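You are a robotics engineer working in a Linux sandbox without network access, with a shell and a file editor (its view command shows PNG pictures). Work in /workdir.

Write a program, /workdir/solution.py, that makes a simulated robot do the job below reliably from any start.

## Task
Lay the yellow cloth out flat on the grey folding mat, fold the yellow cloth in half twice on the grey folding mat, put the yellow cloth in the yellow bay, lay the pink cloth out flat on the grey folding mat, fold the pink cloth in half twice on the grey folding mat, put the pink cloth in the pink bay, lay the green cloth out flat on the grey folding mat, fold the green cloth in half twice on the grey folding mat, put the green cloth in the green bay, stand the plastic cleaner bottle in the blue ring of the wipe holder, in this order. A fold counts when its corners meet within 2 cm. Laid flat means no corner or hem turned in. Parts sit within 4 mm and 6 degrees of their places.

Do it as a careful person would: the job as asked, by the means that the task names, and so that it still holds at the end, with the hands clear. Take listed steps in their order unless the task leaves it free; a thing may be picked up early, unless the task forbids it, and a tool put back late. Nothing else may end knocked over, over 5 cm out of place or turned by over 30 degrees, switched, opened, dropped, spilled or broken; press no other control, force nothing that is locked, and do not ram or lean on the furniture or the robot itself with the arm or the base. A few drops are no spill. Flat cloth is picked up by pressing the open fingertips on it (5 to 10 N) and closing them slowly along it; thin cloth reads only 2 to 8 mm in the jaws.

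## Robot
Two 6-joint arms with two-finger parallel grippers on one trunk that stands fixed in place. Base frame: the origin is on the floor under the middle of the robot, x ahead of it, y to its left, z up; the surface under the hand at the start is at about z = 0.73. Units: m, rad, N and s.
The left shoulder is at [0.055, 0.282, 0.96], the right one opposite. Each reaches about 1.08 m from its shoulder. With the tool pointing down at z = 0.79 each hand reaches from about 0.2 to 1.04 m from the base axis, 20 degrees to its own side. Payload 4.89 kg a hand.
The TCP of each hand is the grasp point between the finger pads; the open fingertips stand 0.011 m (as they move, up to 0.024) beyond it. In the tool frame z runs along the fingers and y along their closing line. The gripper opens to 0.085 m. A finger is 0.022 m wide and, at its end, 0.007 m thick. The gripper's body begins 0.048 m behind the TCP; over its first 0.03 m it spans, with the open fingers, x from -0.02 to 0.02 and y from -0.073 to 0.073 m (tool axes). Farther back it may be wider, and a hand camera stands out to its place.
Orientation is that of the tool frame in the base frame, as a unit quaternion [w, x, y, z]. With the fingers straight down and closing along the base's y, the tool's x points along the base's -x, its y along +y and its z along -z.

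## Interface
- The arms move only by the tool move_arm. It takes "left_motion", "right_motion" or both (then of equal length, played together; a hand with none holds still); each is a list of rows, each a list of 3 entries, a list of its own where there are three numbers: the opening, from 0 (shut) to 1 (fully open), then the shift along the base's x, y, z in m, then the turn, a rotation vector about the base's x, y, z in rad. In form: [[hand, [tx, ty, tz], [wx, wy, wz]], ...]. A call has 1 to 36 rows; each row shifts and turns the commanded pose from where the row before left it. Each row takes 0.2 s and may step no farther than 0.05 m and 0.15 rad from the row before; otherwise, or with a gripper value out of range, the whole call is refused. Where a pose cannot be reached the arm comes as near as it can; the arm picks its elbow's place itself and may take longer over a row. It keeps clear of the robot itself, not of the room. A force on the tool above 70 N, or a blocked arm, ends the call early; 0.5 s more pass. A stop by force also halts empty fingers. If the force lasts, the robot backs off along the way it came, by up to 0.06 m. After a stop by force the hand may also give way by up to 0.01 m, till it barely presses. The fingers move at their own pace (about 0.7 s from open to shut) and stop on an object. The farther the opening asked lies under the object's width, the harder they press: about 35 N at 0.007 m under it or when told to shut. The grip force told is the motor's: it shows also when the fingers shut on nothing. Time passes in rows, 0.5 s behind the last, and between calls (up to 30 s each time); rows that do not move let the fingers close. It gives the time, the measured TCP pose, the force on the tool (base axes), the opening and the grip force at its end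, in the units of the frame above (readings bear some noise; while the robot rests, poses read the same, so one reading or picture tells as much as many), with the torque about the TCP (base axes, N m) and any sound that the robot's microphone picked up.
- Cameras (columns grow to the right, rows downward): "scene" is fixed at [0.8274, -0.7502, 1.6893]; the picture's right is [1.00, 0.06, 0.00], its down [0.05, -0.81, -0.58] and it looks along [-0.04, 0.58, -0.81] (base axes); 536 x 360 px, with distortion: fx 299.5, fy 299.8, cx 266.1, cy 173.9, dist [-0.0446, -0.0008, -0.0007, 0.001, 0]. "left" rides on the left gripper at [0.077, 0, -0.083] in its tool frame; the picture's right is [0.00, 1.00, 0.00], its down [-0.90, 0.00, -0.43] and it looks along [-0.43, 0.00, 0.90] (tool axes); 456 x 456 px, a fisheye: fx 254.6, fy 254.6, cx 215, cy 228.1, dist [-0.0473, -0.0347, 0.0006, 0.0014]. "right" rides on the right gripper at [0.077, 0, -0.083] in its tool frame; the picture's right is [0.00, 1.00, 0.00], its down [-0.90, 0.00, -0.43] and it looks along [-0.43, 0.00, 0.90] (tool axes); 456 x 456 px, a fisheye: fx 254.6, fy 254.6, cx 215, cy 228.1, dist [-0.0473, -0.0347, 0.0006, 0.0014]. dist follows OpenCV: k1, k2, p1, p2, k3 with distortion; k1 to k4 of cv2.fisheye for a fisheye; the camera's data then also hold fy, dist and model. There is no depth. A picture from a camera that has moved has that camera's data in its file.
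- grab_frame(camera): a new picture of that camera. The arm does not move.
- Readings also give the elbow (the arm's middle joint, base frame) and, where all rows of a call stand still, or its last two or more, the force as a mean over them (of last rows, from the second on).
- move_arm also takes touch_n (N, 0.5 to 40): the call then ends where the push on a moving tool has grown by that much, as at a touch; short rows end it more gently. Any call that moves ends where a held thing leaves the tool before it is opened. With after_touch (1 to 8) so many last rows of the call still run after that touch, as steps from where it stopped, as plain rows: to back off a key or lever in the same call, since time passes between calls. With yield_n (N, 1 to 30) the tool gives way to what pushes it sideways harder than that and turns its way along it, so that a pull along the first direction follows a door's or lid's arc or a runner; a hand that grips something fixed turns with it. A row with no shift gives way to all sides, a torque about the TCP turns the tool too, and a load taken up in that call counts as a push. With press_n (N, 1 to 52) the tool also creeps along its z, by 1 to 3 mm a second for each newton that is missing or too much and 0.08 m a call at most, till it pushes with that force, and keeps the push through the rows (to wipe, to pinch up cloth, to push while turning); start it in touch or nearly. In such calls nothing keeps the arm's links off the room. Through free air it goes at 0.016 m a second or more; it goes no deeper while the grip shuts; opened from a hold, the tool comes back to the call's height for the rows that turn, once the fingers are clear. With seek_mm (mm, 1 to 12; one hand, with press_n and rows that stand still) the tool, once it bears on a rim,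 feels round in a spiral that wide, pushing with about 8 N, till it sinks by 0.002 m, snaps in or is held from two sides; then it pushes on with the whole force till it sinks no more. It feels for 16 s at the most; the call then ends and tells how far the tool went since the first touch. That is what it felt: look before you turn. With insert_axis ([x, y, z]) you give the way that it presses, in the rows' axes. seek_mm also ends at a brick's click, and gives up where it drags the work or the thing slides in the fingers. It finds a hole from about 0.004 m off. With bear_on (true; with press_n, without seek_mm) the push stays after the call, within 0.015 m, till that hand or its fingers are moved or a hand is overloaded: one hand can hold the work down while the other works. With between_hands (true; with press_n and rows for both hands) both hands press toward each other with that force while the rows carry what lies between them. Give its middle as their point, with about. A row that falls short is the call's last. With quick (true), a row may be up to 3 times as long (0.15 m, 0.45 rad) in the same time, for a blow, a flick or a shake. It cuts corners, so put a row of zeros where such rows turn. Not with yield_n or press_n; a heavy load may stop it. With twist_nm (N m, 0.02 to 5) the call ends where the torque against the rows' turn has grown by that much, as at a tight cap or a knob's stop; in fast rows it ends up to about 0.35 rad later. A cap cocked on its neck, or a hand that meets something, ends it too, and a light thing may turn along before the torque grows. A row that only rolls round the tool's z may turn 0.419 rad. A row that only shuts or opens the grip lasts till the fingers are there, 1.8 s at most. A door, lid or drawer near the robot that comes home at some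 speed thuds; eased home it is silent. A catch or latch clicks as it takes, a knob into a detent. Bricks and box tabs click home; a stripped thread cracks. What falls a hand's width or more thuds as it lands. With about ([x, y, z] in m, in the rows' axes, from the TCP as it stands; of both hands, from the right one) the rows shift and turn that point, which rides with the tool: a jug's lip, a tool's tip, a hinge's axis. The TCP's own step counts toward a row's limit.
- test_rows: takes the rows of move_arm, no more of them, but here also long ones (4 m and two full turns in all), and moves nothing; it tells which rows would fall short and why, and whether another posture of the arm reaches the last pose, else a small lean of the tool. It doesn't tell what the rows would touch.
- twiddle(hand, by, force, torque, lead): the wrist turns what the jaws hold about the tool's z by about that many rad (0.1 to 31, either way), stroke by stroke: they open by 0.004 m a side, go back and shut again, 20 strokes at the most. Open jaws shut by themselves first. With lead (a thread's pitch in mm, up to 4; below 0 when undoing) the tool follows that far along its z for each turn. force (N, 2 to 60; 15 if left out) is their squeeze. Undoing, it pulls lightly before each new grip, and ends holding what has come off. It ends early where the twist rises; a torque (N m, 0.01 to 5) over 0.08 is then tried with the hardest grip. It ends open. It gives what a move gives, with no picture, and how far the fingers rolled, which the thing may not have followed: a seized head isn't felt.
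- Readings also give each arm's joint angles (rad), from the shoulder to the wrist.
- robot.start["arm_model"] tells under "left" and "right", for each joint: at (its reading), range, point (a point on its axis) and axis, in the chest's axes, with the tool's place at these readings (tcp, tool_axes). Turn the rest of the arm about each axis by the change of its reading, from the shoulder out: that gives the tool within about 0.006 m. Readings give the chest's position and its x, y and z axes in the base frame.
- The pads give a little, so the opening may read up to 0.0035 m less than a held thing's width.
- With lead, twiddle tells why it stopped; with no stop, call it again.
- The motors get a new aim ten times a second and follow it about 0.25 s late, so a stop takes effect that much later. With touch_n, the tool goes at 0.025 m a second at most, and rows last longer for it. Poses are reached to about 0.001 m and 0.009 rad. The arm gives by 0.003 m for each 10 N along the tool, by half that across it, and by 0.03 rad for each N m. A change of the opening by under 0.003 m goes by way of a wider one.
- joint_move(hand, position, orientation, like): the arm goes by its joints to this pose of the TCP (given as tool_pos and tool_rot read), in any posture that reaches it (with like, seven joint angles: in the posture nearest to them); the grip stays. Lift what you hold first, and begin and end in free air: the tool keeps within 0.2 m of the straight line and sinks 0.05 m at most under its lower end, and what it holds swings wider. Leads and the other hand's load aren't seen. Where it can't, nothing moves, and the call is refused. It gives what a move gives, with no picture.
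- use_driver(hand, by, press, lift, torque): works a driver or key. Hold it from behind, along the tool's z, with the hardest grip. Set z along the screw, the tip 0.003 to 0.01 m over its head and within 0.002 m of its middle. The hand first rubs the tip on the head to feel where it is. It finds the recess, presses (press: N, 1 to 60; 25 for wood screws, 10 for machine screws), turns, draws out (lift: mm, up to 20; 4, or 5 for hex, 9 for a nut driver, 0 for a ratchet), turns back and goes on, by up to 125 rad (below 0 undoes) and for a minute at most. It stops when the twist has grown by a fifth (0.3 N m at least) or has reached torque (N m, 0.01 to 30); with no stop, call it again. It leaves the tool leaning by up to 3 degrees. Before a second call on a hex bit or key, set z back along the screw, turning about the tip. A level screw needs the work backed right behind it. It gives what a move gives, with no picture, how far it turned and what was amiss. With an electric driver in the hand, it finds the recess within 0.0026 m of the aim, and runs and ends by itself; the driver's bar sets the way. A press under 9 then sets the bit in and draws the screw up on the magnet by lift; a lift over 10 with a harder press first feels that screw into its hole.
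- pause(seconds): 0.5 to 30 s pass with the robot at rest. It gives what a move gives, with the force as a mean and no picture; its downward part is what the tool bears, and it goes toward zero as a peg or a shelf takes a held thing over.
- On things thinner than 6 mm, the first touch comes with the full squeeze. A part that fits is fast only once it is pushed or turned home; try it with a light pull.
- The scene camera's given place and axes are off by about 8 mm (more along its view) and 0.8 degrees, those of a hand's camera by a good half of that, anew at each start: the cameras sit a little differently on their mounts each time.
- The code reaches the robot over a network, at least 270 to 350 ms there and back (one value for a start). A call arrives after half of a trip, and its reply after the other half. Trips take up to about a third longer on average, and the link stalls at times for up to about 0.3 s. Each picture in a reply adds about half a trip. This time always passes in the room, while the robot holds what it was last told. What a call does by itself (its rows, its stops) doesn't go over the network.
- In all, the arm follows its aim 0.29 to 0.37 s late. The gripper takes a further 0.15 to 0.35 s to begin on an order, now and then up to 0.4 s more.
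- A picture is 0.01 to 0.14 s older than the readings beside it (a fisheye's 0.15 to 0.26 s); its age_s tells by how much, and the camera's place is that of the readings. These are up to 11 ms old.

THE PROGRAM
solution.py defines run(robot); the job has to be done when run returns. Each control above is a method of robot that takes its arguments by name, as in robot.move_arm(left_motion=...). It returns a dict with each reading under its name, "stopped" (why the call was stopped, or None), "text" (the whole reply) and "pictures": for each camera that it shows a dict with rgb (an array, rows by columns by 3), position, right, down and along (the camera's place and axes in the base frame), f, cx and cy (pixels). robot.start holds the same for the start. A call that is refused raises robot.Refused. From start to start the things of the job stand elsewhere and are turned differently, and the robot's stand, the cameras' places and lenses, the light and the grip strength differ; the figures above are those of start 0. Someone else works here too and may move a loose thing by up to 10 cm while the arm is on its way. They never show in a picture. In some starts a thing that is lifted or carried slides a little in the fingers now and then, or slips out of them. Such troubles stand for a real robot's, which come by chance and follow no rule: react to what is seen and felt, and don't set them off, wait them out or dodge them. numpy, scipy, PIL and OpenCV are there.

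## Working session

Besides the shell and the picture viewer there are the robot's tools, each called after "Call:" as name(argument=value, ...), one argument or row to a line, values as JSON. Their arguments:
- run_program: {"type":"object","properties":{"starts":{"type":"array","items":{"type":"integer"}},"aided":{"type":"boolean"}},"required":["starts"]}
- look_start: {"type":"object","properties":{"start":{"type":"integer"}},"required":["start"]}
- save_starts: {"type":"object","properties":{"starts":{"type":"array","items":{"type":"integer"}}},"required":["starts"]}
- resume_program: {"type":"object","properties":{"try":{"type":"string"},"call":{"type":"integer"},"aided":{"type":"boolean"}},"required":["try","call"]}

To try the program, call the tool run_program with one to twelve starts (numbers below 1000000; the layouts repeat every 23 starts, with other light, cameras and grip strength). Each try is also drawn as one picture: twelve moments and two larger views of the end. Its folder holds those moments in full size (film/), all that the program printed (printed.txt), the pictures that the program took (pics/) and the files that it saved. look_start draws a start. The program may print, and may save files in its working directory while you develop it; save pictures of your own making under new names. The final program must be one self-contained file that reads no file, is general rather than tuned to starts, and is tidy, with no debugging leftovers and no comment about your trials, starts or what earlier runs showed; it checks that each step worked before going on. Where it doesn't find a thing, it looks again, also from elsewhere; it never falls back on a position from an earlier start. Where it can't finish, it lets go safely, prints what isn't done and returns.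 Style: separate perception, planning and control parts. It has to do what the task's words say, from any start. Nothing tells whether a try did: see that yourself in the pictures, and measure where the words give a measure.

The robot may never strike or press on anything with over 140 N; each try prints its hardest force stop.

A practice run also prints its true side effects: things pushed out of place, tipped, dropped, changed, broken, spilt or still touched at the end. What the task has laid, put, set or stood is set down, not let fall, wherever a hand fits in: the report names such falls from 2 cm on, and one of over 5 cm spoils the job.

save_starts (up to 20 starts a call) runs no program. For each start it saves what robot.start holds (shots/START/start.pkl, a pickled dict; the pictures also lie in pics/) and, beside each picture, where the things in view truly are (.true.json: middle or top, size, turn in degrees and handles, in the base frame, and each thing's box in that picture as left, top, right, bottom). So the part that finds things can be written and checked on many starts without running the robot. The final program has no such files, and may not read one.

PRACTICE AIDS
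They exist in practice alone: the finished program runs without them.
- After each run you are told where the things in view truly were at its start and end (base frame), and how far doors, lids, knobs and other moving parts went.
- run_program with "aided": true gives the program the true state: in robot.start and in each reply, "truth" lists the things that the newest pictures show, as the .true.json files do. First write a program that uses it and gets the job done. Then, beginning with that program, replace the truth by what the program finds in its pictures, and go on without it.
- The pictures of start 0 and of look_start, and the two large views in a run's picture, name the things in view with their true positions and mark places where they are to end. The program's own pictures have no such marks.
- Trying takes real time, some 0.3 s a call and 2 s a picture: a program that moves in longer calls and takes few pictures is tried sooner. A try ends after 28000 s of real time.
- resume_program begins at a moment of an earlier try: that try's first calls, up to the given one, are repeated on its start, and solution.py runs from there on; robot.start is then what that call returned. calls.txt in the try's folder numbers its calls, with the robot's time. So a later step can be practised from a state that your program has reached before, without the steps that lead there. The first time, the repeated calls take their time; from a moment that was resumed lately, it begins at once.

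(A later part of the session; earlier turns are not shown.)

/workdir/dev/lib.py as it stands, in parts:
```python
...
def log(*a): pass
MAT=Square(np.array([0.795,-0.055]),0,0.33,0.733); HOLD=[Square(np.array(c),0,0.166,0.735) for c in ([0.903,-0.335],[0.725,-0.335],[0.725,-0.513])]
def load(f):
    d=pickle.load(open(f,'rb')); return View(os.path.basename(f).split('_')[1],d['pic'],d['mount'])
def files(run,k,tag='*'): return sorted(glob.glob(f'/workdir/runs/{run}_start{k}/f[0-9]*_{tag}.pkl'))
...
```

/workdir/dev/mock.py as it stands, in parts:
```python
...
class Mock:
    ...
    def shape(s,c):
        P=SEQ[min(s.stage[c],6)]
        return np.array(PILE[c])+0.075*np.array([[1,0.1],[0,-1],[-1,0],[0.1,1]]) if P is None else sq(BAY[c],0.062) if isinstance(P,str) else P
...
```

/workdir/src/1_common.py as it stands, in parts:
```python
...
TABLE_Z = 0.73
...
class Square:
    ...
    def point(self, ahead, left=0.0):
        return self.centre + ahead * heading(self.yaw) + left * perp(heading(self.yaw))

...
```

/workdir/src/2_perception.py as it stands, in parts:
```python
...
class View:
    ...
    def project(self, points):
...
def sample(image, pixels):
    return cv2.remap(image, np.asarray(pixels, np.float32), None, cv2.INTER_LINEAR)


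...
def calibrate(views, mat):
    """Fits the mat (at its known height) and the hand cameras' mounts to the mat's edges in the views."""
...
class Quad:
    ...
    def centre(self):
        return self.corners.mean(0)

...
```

```bash
cd /workdir; cat src/4_control.py dev/x10.py dev/xcommon.py dev/build.py dev/mock.py
```

```text
# ======================================================================================
# Control
# ======================================================================================

class Setback(Exception):
    """A step did not work out."""


class Arms:
    """Plays stages on the robot and keeps track of the commanded poses."""

    def __init__(self, robot):
        self.robot = robot
        self.reading = robot.start
        self.mounts = {camera: np.zeros(6) for camera in (*HANDS, "scene")}
        self.poses = {hand: Pose.measured(self.reading[hand + "_tool_pos"], self.reading[hand + "_tool_rot"], OPEN, 0.0)
                      for hand in HANDS}
        self.n = 0; self.t0 = time.time(); self.tag = ''  #DBG

    def gap(self, hand):
        return self.reading[hand + "_finger_gap"]

    def measured(self, hand):
        pose = self.poses[hand]
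        return Pose.measured(self.reading[hand + "_tool_pos"], self.reading[hand + "_tool_rot"], pose.gap, pose.yaw)

    def move(self, *stages, hands=HANDS, settle=False, stride=0.045, **options):
        """Returns whether a touch that was asked for ended the move; any other early end is a setback."""
        track = [self.poses, *steps(self.poses, [*stages, *[{}] * (2 * settle)], stride)]
        for first in range(0, len(track) - 1, 36):
            part = track[first:first + 37]
            rows = {hand + "_motion": [self.row(a[hand], b[hand]) for a, b in zip(part, part[1:])] for hand in hands}
            try:
                self.reading = self.robot.move_arm(**rows, **options)
            except self.robot.Refused as refusal:
                raise Setback(f"a move was refused: {refusal}") from refusal
            self.poses = dict(part[-1])
            stopped = self.reading["stopped"]
            r = self.reading  #DBG
            log('t', r['time_s'], 'real', int(time.time() - self.t0), 'rows', len(part) - 1, options, [l[:150] for l in r['text'].split('\n') if not l.startswith(('left_', 'right_', 'chest', 'time_s', 'left joints', 'right joints', 'truth'))])  #DBG
            for h in hands: log('    ', h, r[h + '_tool_pos'], 'err', np.round(1000 * (np.array(r[h + '_tool_pos']) - self.poses[h].pos), 1), 'yaw %.2f lean %.2f' % (self.poses[h].yaw, norm(self.poses[h].lean)), 'F', r[h + '_ft_force'], 'gap', r[h + '_finger_gap'], r[h + '_finger_force'])  #DBG
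            astray = any(norm(self.measured(hand).pos - self.poses[hand].pos) > 0.02 for hand in hands)
            at_rest = settle and first + 37 >= len(track)
            if stopped or astray or at_rest or "press_n" in options:
                for hand in hands:
                    give = 0.0003 * max(self.reading[hand + "_ft_force"][2], 0) * ("press_n" in options)
                    self.poses[hand] = self.measured(hand).moved(-give * UP)
            if stopped and "touch_n" in options and "as was asked" in stopped:
                return True
            if stopped or (astray and "press_n" not in options):
                raise Setback(stopped or "a hand fell short of its goal")
        return False

    @staticmethod
    def row(a, b):
        turn = cv2.Rodrigues(b.axes @ a.axes.T)[0].ravel()
        return [float(min(b.gap / OPEN, 1)), (b.pos - a.pos).tolist(), turn.tolist()]

    def look(self, camera):
        picture = self.robot.grab_frame(camera=camera)["pictures"][camera]
        self.n += 1; log('look', self.n, camera, self.tag)  #DBG
        pickle.dump({'pic': picture, 'mount': self.mounts[camera]}, open('f%03d_%s_%s.pkl' % (self.n, camera, self.tag), 'wb'))  #DBG
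        return View(camera, picture, self.mounts[camera])


class Job:
    """The steps of the job, each checked before the next."""

    def __init__(self, robot):
        self.arms = Arms(robot)
        self.plan = Planner()
        self.ring = None

    # ------------------------------------------------------------ moving and looking

    def go(self, goal, first=()):
        """Takes the stages in first, then a free way to the goal, and comes to rest."""
        poses = self.arms.poses
        for stage in first:
            poses = {**poses, **stage}
        route = self.plan.route(poses, goal)
        if route is None:
            if first:
                self.arms.move(*first)
            raise Setback("there is no free way for the hands")
        self.arms.move(*first, *route, settle=True)

    def views_from(self, goal, cameras=HANDS):
        if any(norm(pose.pos - self.arms.poses[hand].pos) + abs(pose.yaw - self.arms.poses[hand].yaw) > 0.03
               for hand, pose in goal.items()):
            self.go(goal)
        return [self.arms.look(camera) for camera in cameras]

    def views_of(self, xy, hand=None):
        hand, goals = self.plan.viewpoints(xy, hand)
        goals.sort(key=lambda goal: norm(goal[hand].pos - self.arms.poses[hand].pos))
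        return [self.views_from(goal, [hand])[0] for goal in goals]

    def search(self, finder, views, what):
        """What finder makes of the views at hand, else of views from further places over the table."""
        found = finder(views)
        for ahead, left in ((0.75, 0.15), (0.92, 0.15), (0.75, 0.33), (0.92, 0.42), (0.7, 0.55)):
            if found is None:
                goal = {hand: self.plan.lookout(hand, [ahead, min(left * SIDE[hand], 0.36)], height=0.28) for hand in HANDS}
                found = finder(self.views_from(goal, (*HANDS, "scene")))
        if found is None:
            raise Setback(f"the {what} is not to be seen")
        return found

    def survey(self):
        """Finds the mat, the bays and the ring, and calibrates the hand cameras on the mat's edges."""
        def first(finder):
            return lambda views: next((found for found in map(finder, views) if found is not None), None)

        self.arms.tag = 'cal'  #DBG
        plan, scene = self.plan, self.arms.look("scene")
        plan.mat = self.search(first(find_mat), [scene], "mat")
        views = [view for goal in plan.calibration_poses() for view in self.views_from(goal)]
        plan.mat, mounts = calibrate(views, first(find_mat)(views) or plan.mat)
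        self.arms.mounts.update(mounts)
        log('mat', plan.mat, mounts)  #DBG
        for colour in CLOTHS:
            plan.bays[colour] = self.search(first(lambda view: find_bay(view, colour)), views + [scene], colour + " bay")
        self.arms.tag = 'bays'  #DBG
        holder = np.mean([bay.centre for bay in plan.bays.values()], axis=0)
        close = self.views_of(holder + [0.05, 0])
        for colour, bay in plan.bays.items():
            nearest_first = sorted(close, key=lambda view: norm(view.place[:2] - bay.centre))
            plan.bays[colour] = first(lambda view: find_bay(view, colour))(nearest_first) or bay
        self.ring = self.search(lambda seen: find_ring(seen, holder), close, "blue ring")
        plan.cap = find_cap(views + close + [scene])
        log('bays', plan.bays, 'cap', plan.cap, self.ring)  #DBG

    def see(self, colour):
        """The cloth of this colour as it lies now."""
        plan = self.plan
        views = self.views_from(plan.watch())
        cap = find_cap(views)
        plan.cap = plan.cap if cap is None else cap
        spot = self.search(lambda seen: spot_cloth(seen, colour, plan.bays[colour]), views, colour + " cloth")
        if plan.mat.outside(spot) > 0.0:
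            views = self.views_of(spot)
        cloth = find_cloth(views, colour, Grid(spot, 0.25, 0.001), plan.mat.z, plan.bays)
        if cloth is None:
            raise Setback(f"the {colour} cloth is not where it was spotted")
        q = cloth.quad  #DBG
        log('SEE', self.arms.tag, 'area %.4f' % cloth.area, 'centre', q.centre, 'sides', q.sides, 'gaps', q.gaps, 'stray', q.stray, 'skew', q.skew, 'yaw', wrap(bearing(q.normals[0]), np.pi / 2))  #DBG
        return cloth

    # ------------------------------------------------------------ handling cloth

    def pinch(self, handling):
        """Presses the open fingertips on the cloth and shuts them; a miss is tried again further in."""
        arms, grips = self.arms, handling.grips
        arms.move(*handling.approach, settle=True)
        targets = handling.approach[-1]
        for _ in range(2):
            closing = [{hand: pose.moved(gap=0.0) for hand, pose in targets.items()}]
            if any(grips[hand].drift is not None for hand in targets):
                closing = [{hand: pose.moved(at(share * grips[hand].drift, 0), (1 - share) * pose.gap)
                            for hand, pose in targets.items()} for share in np.linspace(0, 1, 9)[1:]] + [{}, {}]
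            arms.move(targets, {}, {}, *closing, hands=list(targets), press_n=max(grips[hand].force for hand in targets))
            targets = {hand: pose.moved(at(grips[hand].inward, 0), pose.gap + 0.004)
                       for hand, pose in targets.items() if arms.gap(hand) < 0.0013}
            log('PINCH', {h: arms.gap(h) for h in grips})  #DBG
            if not targets:
                return
            arms.move({hand: arms.poses[hand].moved(0.012 * UP) for hand in targets},
                      {hand: pose.moved(0.012 * UP) for hand, pose in targets.items()}, {}, {}, targets, hands=list(targets))
        raise Setback("the fingers shut on nothing")

    def handle(self, handling):
        """Pinches the cloth up, lays it down, lets go and returns where the fingers left it."""
        arms, hands = self.arms, list(handling.grips)
        self.pinch(handling)
        if OPT.get('peek'): tag = arms.tag; arms.tag = 'p' + tag; [arms.look(h) for h in hands]  #DBG
        arms.move(*handling.lift, hands=hands)
        lay = handling.lay
        if handling.stretch > 0:
            top = dict(arms.poses)
            apart = unit(top["left"].tip - top["right"].tip) * handling.stretch / 2
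            arms.move({hand: top[hand].moved(SIDE[hand] * apart) for hand in HANDS}, touch_n=2.0)
            lay = self.plan.stretched(lay, top, arms.poses)
        if OPT.get('peek'): arms.look('scene'); arms.tag = tag  #DBG
        if any(arms.gap(hand) < 0.001 for hand in hands):
            raise Setback("the cloth slipped out")
        arms.move(*lay, hands=hands)
        self.release(hands, handling.strokes)
        return [pose.tip[:2] for pose in lay[-1].values()]

    def release(self, hands, strokes=None):
        """Lets go, drawing the pleats flat along the strokes, and brings the hands back over the mat."""
        arms, stages = self.arms, []
        held = {hand: arms.poses[hand] for hand in hands}
        if strokes:
            def opening(share, gap):
                return {hand: pose.moved(at(share * strokes[hand], 0) + (tip_length(0) - tip_length(gap)) * pose.axis, gap)
                        for hand, pose in held.items()}
            arms.move({}, {}, opening(0.0, 0.012), opening(0.4, PINCH_GAP + 0.004), opening(1.0, PINCH_GAP + 0.004),
                      hands=hands, stride=0.008, press_n=4)
        else:
            stages = [{hand: pose.moved(0.002 * UP, arms.gap(hand) + 0.014) for hand, pose in held.items()}, {}, {}, {}]
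        poses = {**arms.poses, **(stages[0] if stages else {})}
        back = {hand: poses[hand].moved(-0.03 * poses[hand].axis) for hand in hands}
        up = {hand: reaching(hand, pose.tip + 0.06 * UP, pose.yaw, pose.gap, pose.lean) for hand, pose in back.items()}
        self.go(self.plan.watch(), [*stages, back, up])

    def recover(self):
        """After a setback: lays down what a hand still holds and clears the hands."""
        arms = self.arms
        holding = [hand for hand in HANDS if arms.poses[hand].gap == 0 and arms.gap(hand) > 0.001
                   and arms.poses[hand].tip[2] > TABLE_Z + 0.04][:1]
        free = {hand: arms.poses[hand].moved(gap=0.03) for hand in HANDS if hand not in holding}
        raised = {hand: reaching(hand, at(pose.tip, max(pose.tip[2], TABLE_Z + 0.15)), pose.yaw, pose.gap, pose.lean)
                  for hand, pose in {**arms.poses, **free}.items()}
        arms.move(free, {}, {}, raised)
        for hand in holding:
            end, way = list(self.plan.lanes())[4 + (hand == "right")]
            lane = [{hand: reaching(hand, at(end - back * way, self.plan.mat.z + height), arms.poses[hand].yaw, 0.0)}
                    for back, height in lay_track(0.3, 0.02)]
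            self.go({OTHER[hand]: self.plan.park(OTHER[hand]), **lane[0]})
            arms.move(*lane[1:], hands=[hand])
            self.release([hand])

    def put_away(self, colour):
        """Lays a cloth flat, folds it twice and stows it; after a step that fails it goes on from what it sees."""
        plan, arms = self.plan, self.arms
        folds, crease, held, missed = None, None, [], []
        for _ in range(OPT.get('goes', 45)):
            self.count = getattr(self, 'count', -1) + 1; arms.tag = '%s%d' % (colour[0], self.count); OPT.get('vary', lambda: 0)()  #DBG
            handling = None
            try:
                cloth = self.see(colour)
                if is_flat(cloth) and plan.mat.outside(cloth.quad.corners).max() < 0.003:
                    folds = 0
                elif folds is not None:
                    folds = next((count for count in (folds + 1, folds) if count in (1, 2) and is_folded(cloth, count)), None)
                log('FOLDS', folds); OPT['peek'] = folds in (1, 2)  #DBG
                if folds is None:
                    handling = plan.flatten(arms.poses, cloth, held, missed)
                elif folds == 0:
                    handling = plan.first_fold(arms.poses, cloth)
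                elif folds == 1:
                    handling = plan.second_fold(arms.poses, cloth, crease)
                else:
                    handling = plan.stow(arms.poses, cloth, crease, plan.bays[colour])
                if handling is None:
                    raise Setback("no grip on the cloth can be reached")
                held, missed, crease = self.handle(handling), [], handling.way
                if folds == 2: arms.tag = 'bay' + arms.tag  #DBG
                if folds == 2 and is_stowed(self.views_of(plan.bays[colour].centre), colour, plan.bays[colour]):
                    return
            except Setback as setback:
                log('SETBACK', setback)  #DBG
                missed += [grip.xy for grip in handling.grips.values()] if handling else []
                self.recover()
        raise Setback(f"the {colour} cloth would not lie as it should")

    # ------------------------------------------------------------ the bottle

    def see_cap(self):
        """The middle of the bottle's cap, from close by."""
        plan = self.plan
        rough = self.search(find_cap, self.views_from(plan.watch()), "bottle")
        plan.cap = rough
        close = find_cap(self.views_of(rough[:2] - [0.15, 0], "right"))
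        plan.cap = rough if close is None else close
        log('CAP', rough, close)  #DBG
        return plan.cap

    def grasp_bottle(self, cap):
        """Takes the upright bottle by its body; returns where its foot is and the hand's lean."""
        plan, arms = self.plan, self.arms
        for _ in range(3):
            foot = at(cap, max(cap[2] - CAP_HEIGHT, TABLE_Z) if cap[2] - CAP_HEIGHT > TABLE_Z + 0.012 else TABLE_Z)
            lean = plan.bottle_lean(foot)
            if lean is None:
                raise Setback("the bottle is out of reach")
            grasp = plan.bottle_pose(foot, OPEN, lean)
            ready = grasp.moved(-0.1 * grasp.axis)
            views = self.views_from({"right": ready, "left": plan.lookout("left", plan.mat.centre + [0.05, 0.2], -0.9, 0.2)})
            seen = find_cap(views)
            log('CAP2', cap, seen, lean)  #DBG
            if seen is None:
                raise Setback("the bottle is not where it was")
            moved, cap = norm(seen[:2] - cap[:2]), seen
            plan.cap = cap
            if moved < 0.015:
                foot = at(cap, foot[2])
                grasp = plan.bottle_pose(foot, OPEN, lean)
                arms.move({"right": grasp.moved(-0.08 * grasp.axis)}, {"right": grasp}, hands=["right"], stride=0.02, settle=True)
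                arms.move({"right": grasp.moved(gap=0.0)}, hands=["right"], settle=True)
                if abs(arms.gap("right") - BOTTLE_WIDTH) > 0.008:
                    raise Setback("the fingers missed the bottle")
                return foot, lean
        raise Setback("the bottle does not stay where it is")

    def seat_bottle(self, foot, lean):
        """Carries the held bottle low over the ring, feels it in and lets go."""
        plan, arms, ring = self.plan, self.arms, self.ring

        def holding(xy, z):
            return {"right": plan.bottle_pose(at(xy, z), 0.0, lean)}

        def foot_height():
            return arms.measured("right").pos[2] - 0.078

        over = ring.top + 0.014
        arms.move(holding(foot, foot[2] + 0.04), holding(foot[:2] + 0.03 * unit(ring.centre - foot[:2]), max(over, foot[2] + 0.04)),
                  holding(ring.centre, over), hands=["right"], stride=0.025, settle=True)
        arms.look('right'); arms.look('left')  #DBG
        down = holding(ring.centre, HOLDER_FLOOR_Z - 0.008)
        arms.move(down, hands=["right"], stride=0.004, touch_n=4.0)
        log('FOOT', foot_height())  #DBG
        if foot_height() > HOLDER_FLOOR_Z + 0.01:
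            arms.move({}, {}, hands=["right"], press_n=10, seek_mm=8, insert_axis=[0, 0, -1])
            log('FOOT', foot_height())  #DBG
        self.free_bottle()

    def free_bottle(self):
        pose = self.arms.poses["right"].moved(gap=OPEN)
        self.arms.move({"right": pose}, {}, {"right": pose.moved(-0.12 * pose.axis)}, hands=["right"], stride=0.02)

    def stand_bottle(self):
        self.arms.tag = 'bottle'  #DBG
        for _ in range(OPT.get('bottle_goes', 5)):
            cap = self.see_cap()
            if norm(cap[:2] - self.ring.centre) < 0.01 and abs(cap[2] - CAP_HEIGHT - HOLDER_FLOOR_Z) < 0.012:
                return
            try:
                self.seat_bottle(*self.grasp_bottle(cap))
            except Setback as setback:
                log('SETBACK', setback)  #DBG
                self.free_bottle()
        raise Setback("the bottle would not stand in its ring")

def run(robot):
    job = Job(robot)
    k = int(round(robot.start['pictures']['scene']['f'] * 100))
    rng = np.random.default_rng(k)
    colour = rng.choice(['yellow', 'yellow', 'pink'])
    def vary():
        OPT.update(back=float(rng.choice([0.0, 0.015])), force2=float(rng.choice([9, 20])))
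        log('MODE', 'b%d_f%d' % (OPT['back'] * 1000, OPT['force2']))
    OPT.update(vary=vary, goes=14, bottle_goes=2)
    job.plan.random = rng
    job.survey()
    try: job.put_away(colour); print('stowed')
    except Setback as e: log(e)
    job.stand_bottle(); print('bottle')

MAT=np.array([0.795,-0.055]); Z=0.733
GRID=Grid(MAT+[0,0.05],np.array([0.25,0.28]))
def get_mounts(run):
    import glob,os
    fs=sorted(glob.glob(run+'/f00[1-4]*.pkl'))
    V=[(os.path.basename(f).split('_')[1],View(pickle.load(open(f,'rb'))['pic'])) for f in fs]
    return calibrate(V,Square(MAT,0,0.33,Z),0.0003)[1]
def watch(a):
    return {'left':(at(MAT+[0.0,0.11],0.98),upright(0),FULL_GAP),'right':(at(MAT+[0.02,-0.11],0.98),upright(0),FULL_GAP)}
def see(a,col,tag):
    ms=[]
    for h in HANDS:
        v=a.look(h,tag,MOUNT[h]); im=GRID.warp(v,Z+0.002); m=colour_mask(im,col); m[:,int(GRID.px([0,-0.235])[0]):]=0; ms.append(m)
    return outline_of(ms[0]&ms[1],GRID)
def rect(o):
    b=cv2.boxPoints(cv2.minAreaRect((o*1000).astype(np.float32))).astype(float)/1000
    c=b.mean(0); yaw=wrap(bearing(b[1]-b[0]),np.pi/2); u=heading(yaw); v=perp(u)
    r=c,u,v,np.ptp(b@u),np.ptp(b@v); log('rect',*r,'area',cross2(o,np.roll(o,-1,0)).sum()/2); return r
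def pinch(a,G,gap=0.034,force=6):
    s1={};s2={};s3={}
    for h,(p,u) in G.items():
        yaw=wrap(bearing(u),np.pi) if np.ndim(u) else u; z=Z+tip_length(gap)
        R=leaned(h,at(p,z),yaw,0.006)
        s1[h]=(at(p,z+0.05),leaned(h,at(p,z+0.05),yaw),gap); s2[h]=(at(p,z+0.012),R); s3[h]=(at(p,z+0.003),R)
    a.go(s1,s2,s3)
    a.go({**{h:() for h in G},'rows':2},{h:(None,None,0) for h in G},press_n=force)
def yaw_of(R): return bearing(-R.apply([1,0,0]))
def leave(a,hs):
    a.go({h:(a.pos[h]+[0,0,0.06],) for h in hs},watch(a))
def lay_path(H,travel,n=7):
    """(share of the travel, fingertip height) pairs."""
    return [(0.0,H+0.012),(0.05,H-0.02)]+[(0.05+(travel-0.05)*t,(H-0.02)*(1-t)**1.15+0.004) for t in np.linspace(0,1,4)[1:]]
"""python3 dev/build.py [experiment.py | final] -> solution.py"""
import sys, glob, re
src = ''.join(open(f).read() for f in sorted(glob.glob('/workdir/src/[1-9]_*.py')))
arg = sys.argv[1] if len(sys.argv) > 1 else ''
if arg == 'final':
    src = ''.join(l for l in src.splitlines(True) if not l.rstrip().endswith('#DBG'))
    assert 'OPT' not in src and 'log(' not in src.replace('np.log(', '')
else:
    src += (open(arg).read() if arg else '') + open('/workdir/dev/guard.py').read()
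open('/workdir/solution.py', 'w').write(src); print(len(src.splitlines()), 'lines')
"""Kinematic stand-in for the robot: checks row limits and reach, draws a flat world. For smoke tests only."""
import sys, os, pickle, json, runpy, tempfile, shutil
import numpy as np, cv2
from scipy.spatial.transform import Rotation as R
B=runpy.run_path('/workdir/dev/base.py')
class Refused(Exception): pass
COL={'pink':(190,100,130),'green':(60,140,80),'yellow':(190,160,40)}
sq=lambda c,h:np.array(c)+np.array(h)*np.array([[1,1],[1,-1],[-1,-1],[-1,1]])
BAY={'yellow':[0.903,-0.335],'pink':[0.725,-0.335],'green':[0.725,-0.513]}
PILE={'yellow':[0.74,0.22],'pink':[0.97,0.2],'green':[0.814,0.395]}
KITE=np.array([[0.745,-0.2],[0.82,0.06],[0.75,0.14],[0.68,0.07]])
def rot(P,a):
    c=P.mean(0); return c+(P-c)@np.array([[np.cos(a),np.sin(a)],[-np.sin(a),np.cos(a)]])
SEQ=[None,KITE,np.array([[0.88,-0.18],[0.85,0.06],[0.72,0.12],[0.63,-0.1]]),sq([0.785,-0.055],0.128),rot(sq([0.783,-0.055],[0.065,0.128]),0.9),sq([0.775,-0.055],0.065),"bay"]
class Mock:
    Refused=Refused
    def __init__(s,k=0):
        s.start=pickle.load(open(f'/workdir/shots/{k}/start.pkl','rb'))
        T={t['name']:t for t in json.load(open(f'/workdir/shots/{k}/pics/000_scene.true.json'))['things']}
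        s.bottle=np.array([*T['plastic cleaner bottle']['centre'][:2],0.73]); s.inhand=None
        s.p={h:np.array(s.start[h+'_tool_pos']) for h in B['HANDS']}
        s.R={h:R.from_quat(np.roll(s.start[h+'_tool_rot'],-1)) for h in B['HANDS']}
        s.g={h:1 for h in B['HANDS']}; s.t=0; s.stage={c:0 for c in COL}; s.held=None
        s.G=B['Grid']([0.9,0],np.array([0.5,0.8]),0.001); s.draw()
    def shape(s,c):
        P=SEQ[min(s.stage[c],6)]
        return np.array(PILE[c])+0.075*np.array([[1,0.1],[0,-1],[-1,0],[0.1,1]]) if P is None else sq(BAY[c],0.062) if isinstance(P,str) else P
    def draw(s):
        w=np.full(s.G.shape+(3,),85,np.uint8)
        def poly(P,c): cv2.fillPoly(w,[np.round(s.G.px(np.array(P))).astype(np.int32)],c)
        poly(sq([0.795,-0.055],0.165),(175,175,172)); poly(sq([0.814,-0.424],0.184),(200,200,200))
        for c,p in BAY.items(): poly(sq(p,0.083),COL[c]); poly(sq(p,0.068),(200,200,200))
        for c in COL: poly(s.shape(c),COL[c])
        s.w=w
    def reply(s,stopped=None,**kw):
        r=dict(stopped=stopped,text='',time_s=round(s.t,1),pictures={})
        for h in s.p:
            r[h+'_tool_pos']=s.p[h].tolist(); r[h+'_tool_rot']=np.roll(s.R[h].as_quat(),1).tolist()
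            r[h+'_ft_force']=r[h+'_mean force']=[0,0,6.0 if 'press_n' in kw else 0]; r[h+'_moment']=[0,0,0]
            r[h+'_finger_gap']=max(s.g[h]*0.085,0.049 if s.inhand is not None and h=='right' else 0.0025); r[h+'_finger_force']=30*(s.g[h]==0)
        return r
    def move_arm(s,left_motion=None,right_motion=None,**kw):
        M={h:m for h,m in (('left',left_motion),('right',right_motion)) if m is not None}
        assert len({len(m) for m in M.values()})==1
        json.dumps([M,kw]); n=len(next(iter(M.values()))); assert 1<=n<=36
        worst={h:1 for h in M}; near=1; stopped=None
        for i in range(n):
            for h,m in M.items():
                g,d,w=m[i]; assert 0<=g<=1 and np.linalg.norm(d)<=0.05 and np.linalg.norm(w)<=0.15,(m[i])
                if 'touch_n' in kw and len(M)==2: d=np.array(d)*0.2; stopped='as much as was asked'
                s.p[h]=s.p[h]+d; s.R[h]=R.from_rotvec(w)*s.R[h]
                if s.inhand is not None and h=='right':
                    s.bottle=s.p[h]+s.inhand
                    if s.bottle[2]<0.735 and 'touch_n' in kw: s.p[h][2]+=0.735-s.bottle[2]; s.bottle[2]=0.735; stopped='as much as was asked'
                    if g>0.6: s.inhand=None
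                elif h=='right' and g<0.55<s.g[h] and np.linalg.norm(s.p[h][:2]-s.bottle[:2])<0.02: s.inhand=s.bottle-s.p[h]
                elif g==0 and s.g[h]>0: s.held=min(COL,key=lambda c:np.linalg.norm(s.shape(c).mean(0)-s.p[h][:2]))
                elif g>0 and s.g[h]==0 and s.held: s.stage[s.held]+=1; s.held=None; s.draw()
                s.g[h]=g; worst[h]=min(worst[h],B['reach_margin'](h,s.p[h],s.R[h]))
            near=min(near,np.linalg.norm(s.p['left']-s.p['right']))
        s.t+=0.2*n+1.2
        for h in M:
            if worst[h]<0.001: print('t',round(s.t,1),'REACH',h,round(worst[h],3),s.p[h].round(3))
        if near<0.14: print('t',round(s.t,1),'NEAR',near)
        return s.reply(stopped,**kw)
    def pause(s,seconds): s.t+=seconds; return s.reply()
    def grab_frame(s,camera):
        pic=dict(s.start['pictures'][camera]); s.t+=0.5
        if camera!='scene':
            T=s.R[camera]; pic['position']=s.p[camera]+T.apply([0.077,0,-0.083]); pic['right']=T.apply([0,1,0]); pic['down']=T.apply([-0.903,0,-0.4296]); pic['along']=T.apply([-0.4296,0,0.903])
        v=B['View'](pic); H,W=pic['rgb'].shape[:2]
        m=s.G.px(v.on_plane(np.indices((H,W))[::-1].reshape(2,-1).T,0.733)).reshape(H,W,2).astype(np.float32)
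        im=cv2.remap(s.w,m,None,cv2.INTER_LINEAR)
        def cyl(c,r,z0,z1,col):
            P=np.array([[c[0]+r*np.cos(a),c[1]+r*np.sin(a),z] for a in np.arange(0,6.3,0.2) for z in (z0,z1)])
            if (B['unit'](P[0]-v.place)@v.axes[2])>0.4: cv2.fillPoly(im,[cv2.convexHull(np.round(v.project(P)*8).astype(np.int32))],col,shift=3)
        cyl([0.903,-0.513],0.035,0.735,0.77,(25,85,150)); b=s.bottle; cyl(b,0.025,b[2],b[2]+0.1,(200,200,200)); cyl(b,0.0125,b[2]+0.11,b[2]+0.132,(200,50,15))
        pic['rgb']=im
        return dict(pictures={camera:pic},stopped=None,text='')
if __name__=='__main__':
    d='/tmp/mock'; shutil.rmtree(d,ignore_errors=True); os.makedirs(d); os.chdir(d)
    m=Mock(int(sys.argv[1]))
    runpy.run_path('/workdir/solution.py')['run'](m); print('t',round(m.t),m.stage,m.bottle.round(3))
    if os.path.exists('log.txt'):
        L=open('log.txt').read()
        if 'Traceback' in L: print(L[L.index('Traceback'):])
        print(''.join(l for l in L.splitlines(True) if 'SETBACK' in l),end='')
```

```bash
cd /workdir; cat dev/raw.py dev/lib.py dev/seq.py dev/zoom.py dev/guard.py; ls runs/010_start0 | head -40; python3 - <<'E'
import pickle,glob,cv2,numpy as np
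ims=[]
for k in (0,3):
    fs=sorted(glob.glob(f'runs/010_start{k}/f00[1-4]*.pkl'))
    row=[cv2.resize(pickle.load(open(f,'rb'))['pic']['rgb'],(400,400) if 'scene' not in f else (596,400)) for f in fs[:3]]
    ims.append(np.hstack(row))
cv2.imwrite('view/m.png',np.vstack(ims)[...,::-1])
E
```

```text
"""python3 dev/raw.py RUN COLS SIZE k:tagglob[:cam] ... raw pictures (scene cropped round the mat)"""
exec(open('/workdir/dev/lib.py').read())
run,cols,size=sys.argv[1],int(sys.argv[2]),int(sys.argv[3]); ims=[];lab=[]
for a in sys.argv[4:]:
    k,tag,*r=a.split(':')
    for f in files(run,k,tag):
        if r and not re.search(r[0],os.path.basename(f)): continue
        v=load(f); im=v.rgb[...,::-1]
        if v.camera=='scene':
            u,w=v.project(np.array([0.77,-0.06,0.88])).astype(int); im=im[max(w-80,0):max(w-80,0)+160,u-80:u+80]
        ims.append(cv2.resize(im,(size,size),interpolation=cv2.INTER_CUBIC if im.shape[0]<size else cv2.INTER_AREA)); lab.append(k+' '+os.path.basename(f)[1:-4])
save(ims,cols,lab)
import sys,glob,os,re
sys.path.insert(0,'/workdir/dev'); from montage import montage
os.chdir('/tmp')
exec(''.join(open(f).read() for f in sorted(glob.glob('/workdir/src/[1-3]_*.py'))))
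def log(*a): pass
MAT=Square(np.array([0.795,-0.055]),0,0.33,0.733); HOLD=[Square(np.array(c),0,0.166,0.735) for c in ([0.903,-0.335],[0.725,-0.335],[0.725,-0.513])]
def load(f):
    d=pickle.load(open(f,'rb')); return View(os.path.basename(f).split('_')[1],d['pic'],d['mount'])
def files(run,k,tag='*'): return sorted(glob.glob(f'/workdir/runs/{run}_start{k}/f[0-9]*_{tag}.pkl'))
def logtext(run,k): return open(f'/workdir/runs/{run}_start{k}/log.txt').read()
def ortho(v,D,z=0.734): return np.ascontiguousarray(D.warp(v,z).astype(np.uint8)[...,::-1])
def save(ims,cols,lab): cv2.imwrite('/workdir/view/m.png',montage(ims,cols,lab))
"""python3 dev/seq.py RUN STEP COLS starts... : one top view per SEE, with the grips chosen next"""
exec(open('/workdir/dev/lib.py').read())
run,step,cols=sys.argv[1],float(sys.argv[2]),int(sys.argv[3]); ims=[];lab=[]
for k in sys.argv[4:]:
    k,_,pat=k.partition(':')
    L=logtext(run,k).splitlines(); n0=len(ims)
    for i,l in enumerate(L):
        if not l.startswith('SEE') or not re.search(pat,l.split()[1]): continue
        looks=[int(x.split()[1]) for x in L[:i] if x.startswith('look')][-2:]
        v=load(glob.glob(f'/workdir/runs/{run}_start{k}/f{looks[0]:03d}_*.pkl')[0])
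        c=np.array(eval(re.search(r'centre (\[.*?\])',l).group(1))); c=np.array([0.785,-0.045]) if len([x for x in L[:i] if x.startswith('look') and x.split()[-1]==l.split()[1]])==2 else c
        D=Grid(c,[0.175,0.195],step); im=ortho(v,D); t=''
        for x in L[i+1:]:
            if x.startswith('SEE'): break
            if x.startswith('chosen'):
                for h,(p,a) in eval(x[x.index('{'):]).items():
                    p=np.array(p); q=lambda u:tuple(np.round(D.pixels(u)).astype(int).tolist())
                    cv2.line(im,q(p-0.014*perp(heading(a))),q(p+0.014*perp(heading(a))),(255,0,0) if h=='left' else (0,0,255),2)
                t+=' '+x.split()[1]
            if x.startswith('PINCH'): t+=' g'+'/'.join('%.1f'%(1000*g) for g in eval(x[6:]).values())
            if x.startswith('STRETCH'): t+=' D%d'%(1000*float(x.split()[1]))
            if x.startswith('SETBACK'): t+=' X'
        cv2.putText(im,t,(0,im.shape[0]-5),0,0.42,(255,255,255),2,cv2.LINE_AA); cv2.putText(im,t,(0,im.shape[0]-5),0,0.42,(0,0,0),1,cv2.LINE_AA)
        ims.append(im); lab.append(k+' '+l.split()[1]+' '+l.split()[3][2:])
    if not pat:
        while len(ims)%cols: ims.append(ims[0]*0); lab.append('')
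save(ims,cols,lab)
"""python3 dev/zoom.py RUN STEP COLS k:tag[:x,y,half] ..."""
exec(open('/workdir/dev/lib.py').read())
run,step,cols=sys.argv[1],float(sys.argv[2]),int(sys.argv[3]); ims=[];lab=[]
for a in sys.argv[4:]:
    k,tag,*r=a.split(':'); x,y,h=eval(r[0]) if r else (0.785,-0.055,0.155)
    V=[load(f) for f in files(run,k,tag) if 'scene' not in f][-2:]; D=Grid([x,y],h,step)
    if r: im=ortho(min(V,key=lambda v:norm(v.place[:2]-[x,y])),D)
    else:
        A,B=[ortho(v,D) for v in V]; im=np.hstack([A[:,:A.shape[1]//2],B[:,A.shape[1]//2:]])
    g=im.astype(np.float32); im=np.clip(g+1.0*(g-cv2.GaussianBlur(g,(0,0),6)),0,255).astype(np.uint8)
    ims.append(im); lab.append(a)
save(ims,cols,lab)

_run = run
def run(robot):
    import traceback
    try: _run(robot)
    except Exception as e:
        log(traceback.format_exc()); print('EXC', repr(e)[:100])
f001_scene_cal.pkl
f002_left_cal.pkl
f003_right_cal.pkl
f004_left_cal.pkl
f005_right_cal.pkl
f006_right_bays.pkl
f007_right_bays.pkl
f008_left_y0.pkl
f009_right_y0.pkl
f010_left_y0.pkl
f011_left_y0.pkl
f012_left_y1.pkl
f013_right_y1.pkl
f014_left_y2.pkl
f015_right_y2.pkl
f016_left_y3.pkl
f017_right_y3.pkl
f018_left_y4.pkl
f019_right_y4.pkl
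f020_left_y5.pkl
f021_right_y5.pkl
log.txt
pics
printed.txt
solution.py
```

View /workdir/view/m.png

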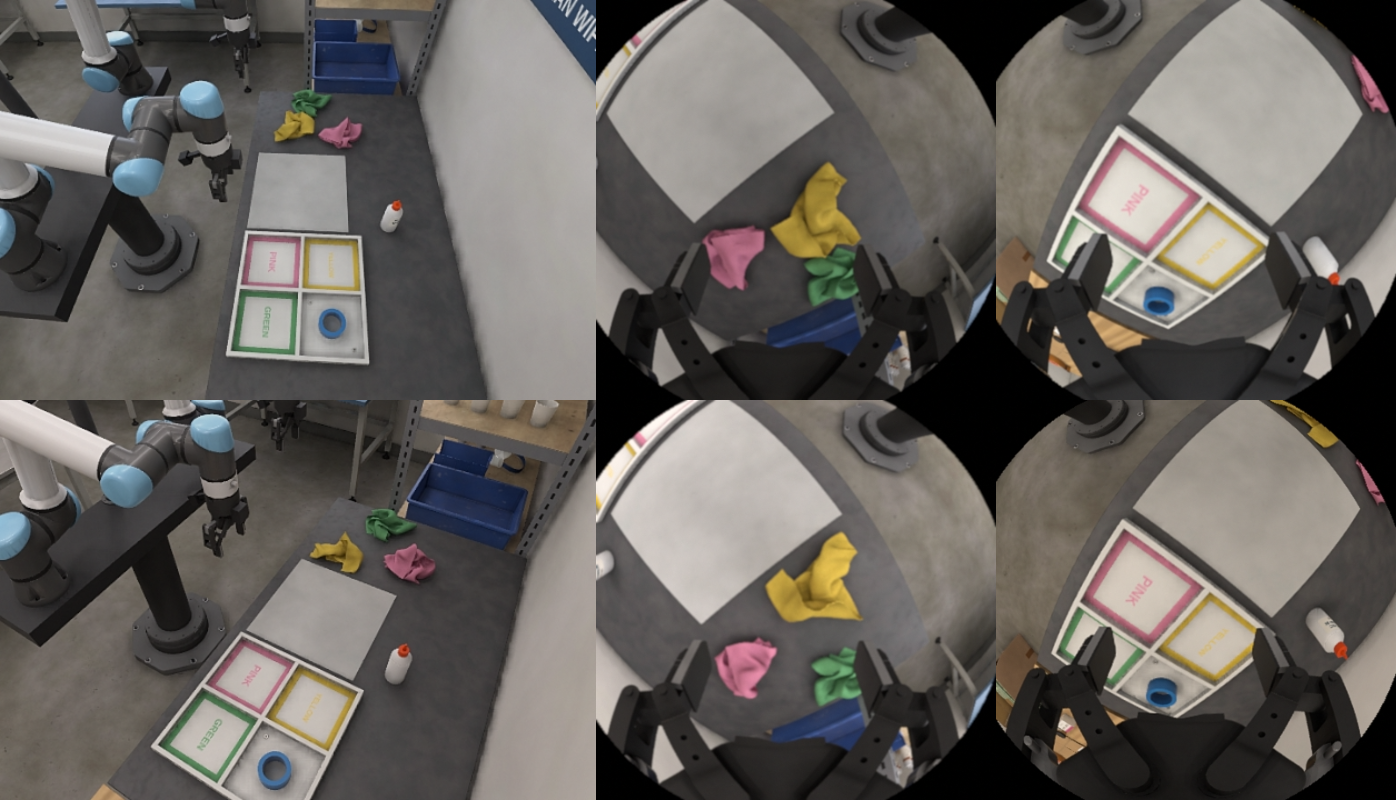

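```bash
cd /workdir; cat > /tmp/t_edge.py <<'E'
exec(open('/workdir/dev/lib.py').read())
def find_ledge(views, mat):
    """How far the table reaches in front of the mat: its colour gives way to the floor's there."""
    out = np.arange(0.006, 0.12, 0.001)
    xy = np.array([[mat.point(-mat.side / 2 - d, left) for d in out] for left in np.linspace(-0.4, 0.4, 30) * mat.side])
    change = np.zeros(len(out) - 8)
    for view in views:
        colour = sample(view.rgb.astype(np.float32), view.project(np.dstack([xy, np.full(xy.shape[:2], TABLE_Z)])))
        seen = colour.min(2) > 15
        warmth = np.log((colour[..., 0] + 1) / (colour[..., 2] + 1))
        step = np.where(seen[:, 8:] & seen[:, :-8], warmth[:, 8:] - warmth[:, :-8], 0)
        change += np.median(step, axis=0)
    change = np.convolve(np.abs(change), np.ones(7) / 7, "same")
    return out[4 + change.argmax()], change.max()/len(views), np.sort(change)[-20]/len(views)
for run in ('009','010'):
  for k in range(12):
    fs=files(run,k,'cal')
    if not fs: continue
    V=[load(f) for f in fs if 'scene' not in f]
    mat,m=calibrate(V,MAT)
    print(run,k,np.round(find_ledge(V,mat),3),mat.centre.round(4),round(mat.yaw,3),round(mat.side,4))
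E
python3 /tmp/t_edge.py
```

```text
009 0 [0.039 0.078 0.003] [ 0.7956 -0.0545] 0.005 0.3301
009 1 [0.039 0.09  0.003] [ 0.7941 -0.056 ] -0.006 0.3298
009 2 [0.039 0.091 0.002] [ 0.7948 -0.0534] 0.001 0.3278
009 3 [0.039 0.082 0.003] [ 0.7961 -0.0552] 0.004 0.3306
009 4 [0.039 0.083 0.003] [ 0.7962 -0.0539] 0.004 0.3293
009 5 [0.039 0.085 0.003] [ 0.7958 -0.0543] 0.004 0.33
009 6 [0.039 0.083 0.004] [ 0.796  -0.0545] 0.003 0.3293
009 7 [0.039 0.082 0.003] [ 0.7935 -0.0554] -0.007 0.3289
009 8 [0.039 0.081 0.002] [ 0.7964 -0.0554] 0.005 0.3309
009 9 [0.039 0.074 0.002] [ 0.7957 -0.0558] 0.004 0.3313
009 10 [0.04  0.089 0.002] [ 0.7946 -0.0567] -0.006 0.3311
009 11 [0.039 0.082 0.004] [ 0.7943 -0.0551] -0.002 0.3279
010 0 [0.039 0.08  0.002] [ 0.7957 -0.0546] 0.004 0.3302
010 1 [0.039 0.092 0.003] [ 0.7941 -0.056 ] -0.007 0.3298
010 2 [0.039 0.091 0.003] [ 0.7948 -0.0534] 0.002 0.3278
010 3 [0.039 0.082 0.003] [ 0.7962 -0.0552] 0.004 0.3306
010 4 [0.039 0.082 0.003] [ 0.7962 -0.0539] 0.004 0.3294
010 5 [0.039 0.085 0.003] [ 0.7958 -0.0543] 0.004 0.3301
010 6 [0.039 0.084 0.002] [ 0.7961 -0.0546] 0.003 0.3294
010 7 [0.039 0.083 0.003] [ 0.7934 -0.0554] -0.007 0.3288
010 8 [0.039 0.081 0.003] [ 0.7964 -0.0554] 0.005 0.3308
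010 9 [0.039 0.075 0.004] [ 0.7957 -0.0558] 0.003 0.3313
010 10 [0.039 0.089 0.003] [ 0.7946 -0.0567] -0.006 0.331
010 11 [0.039 0.081 0.003] [ 0.7942 -0.0551] -0.002 0.3278
```

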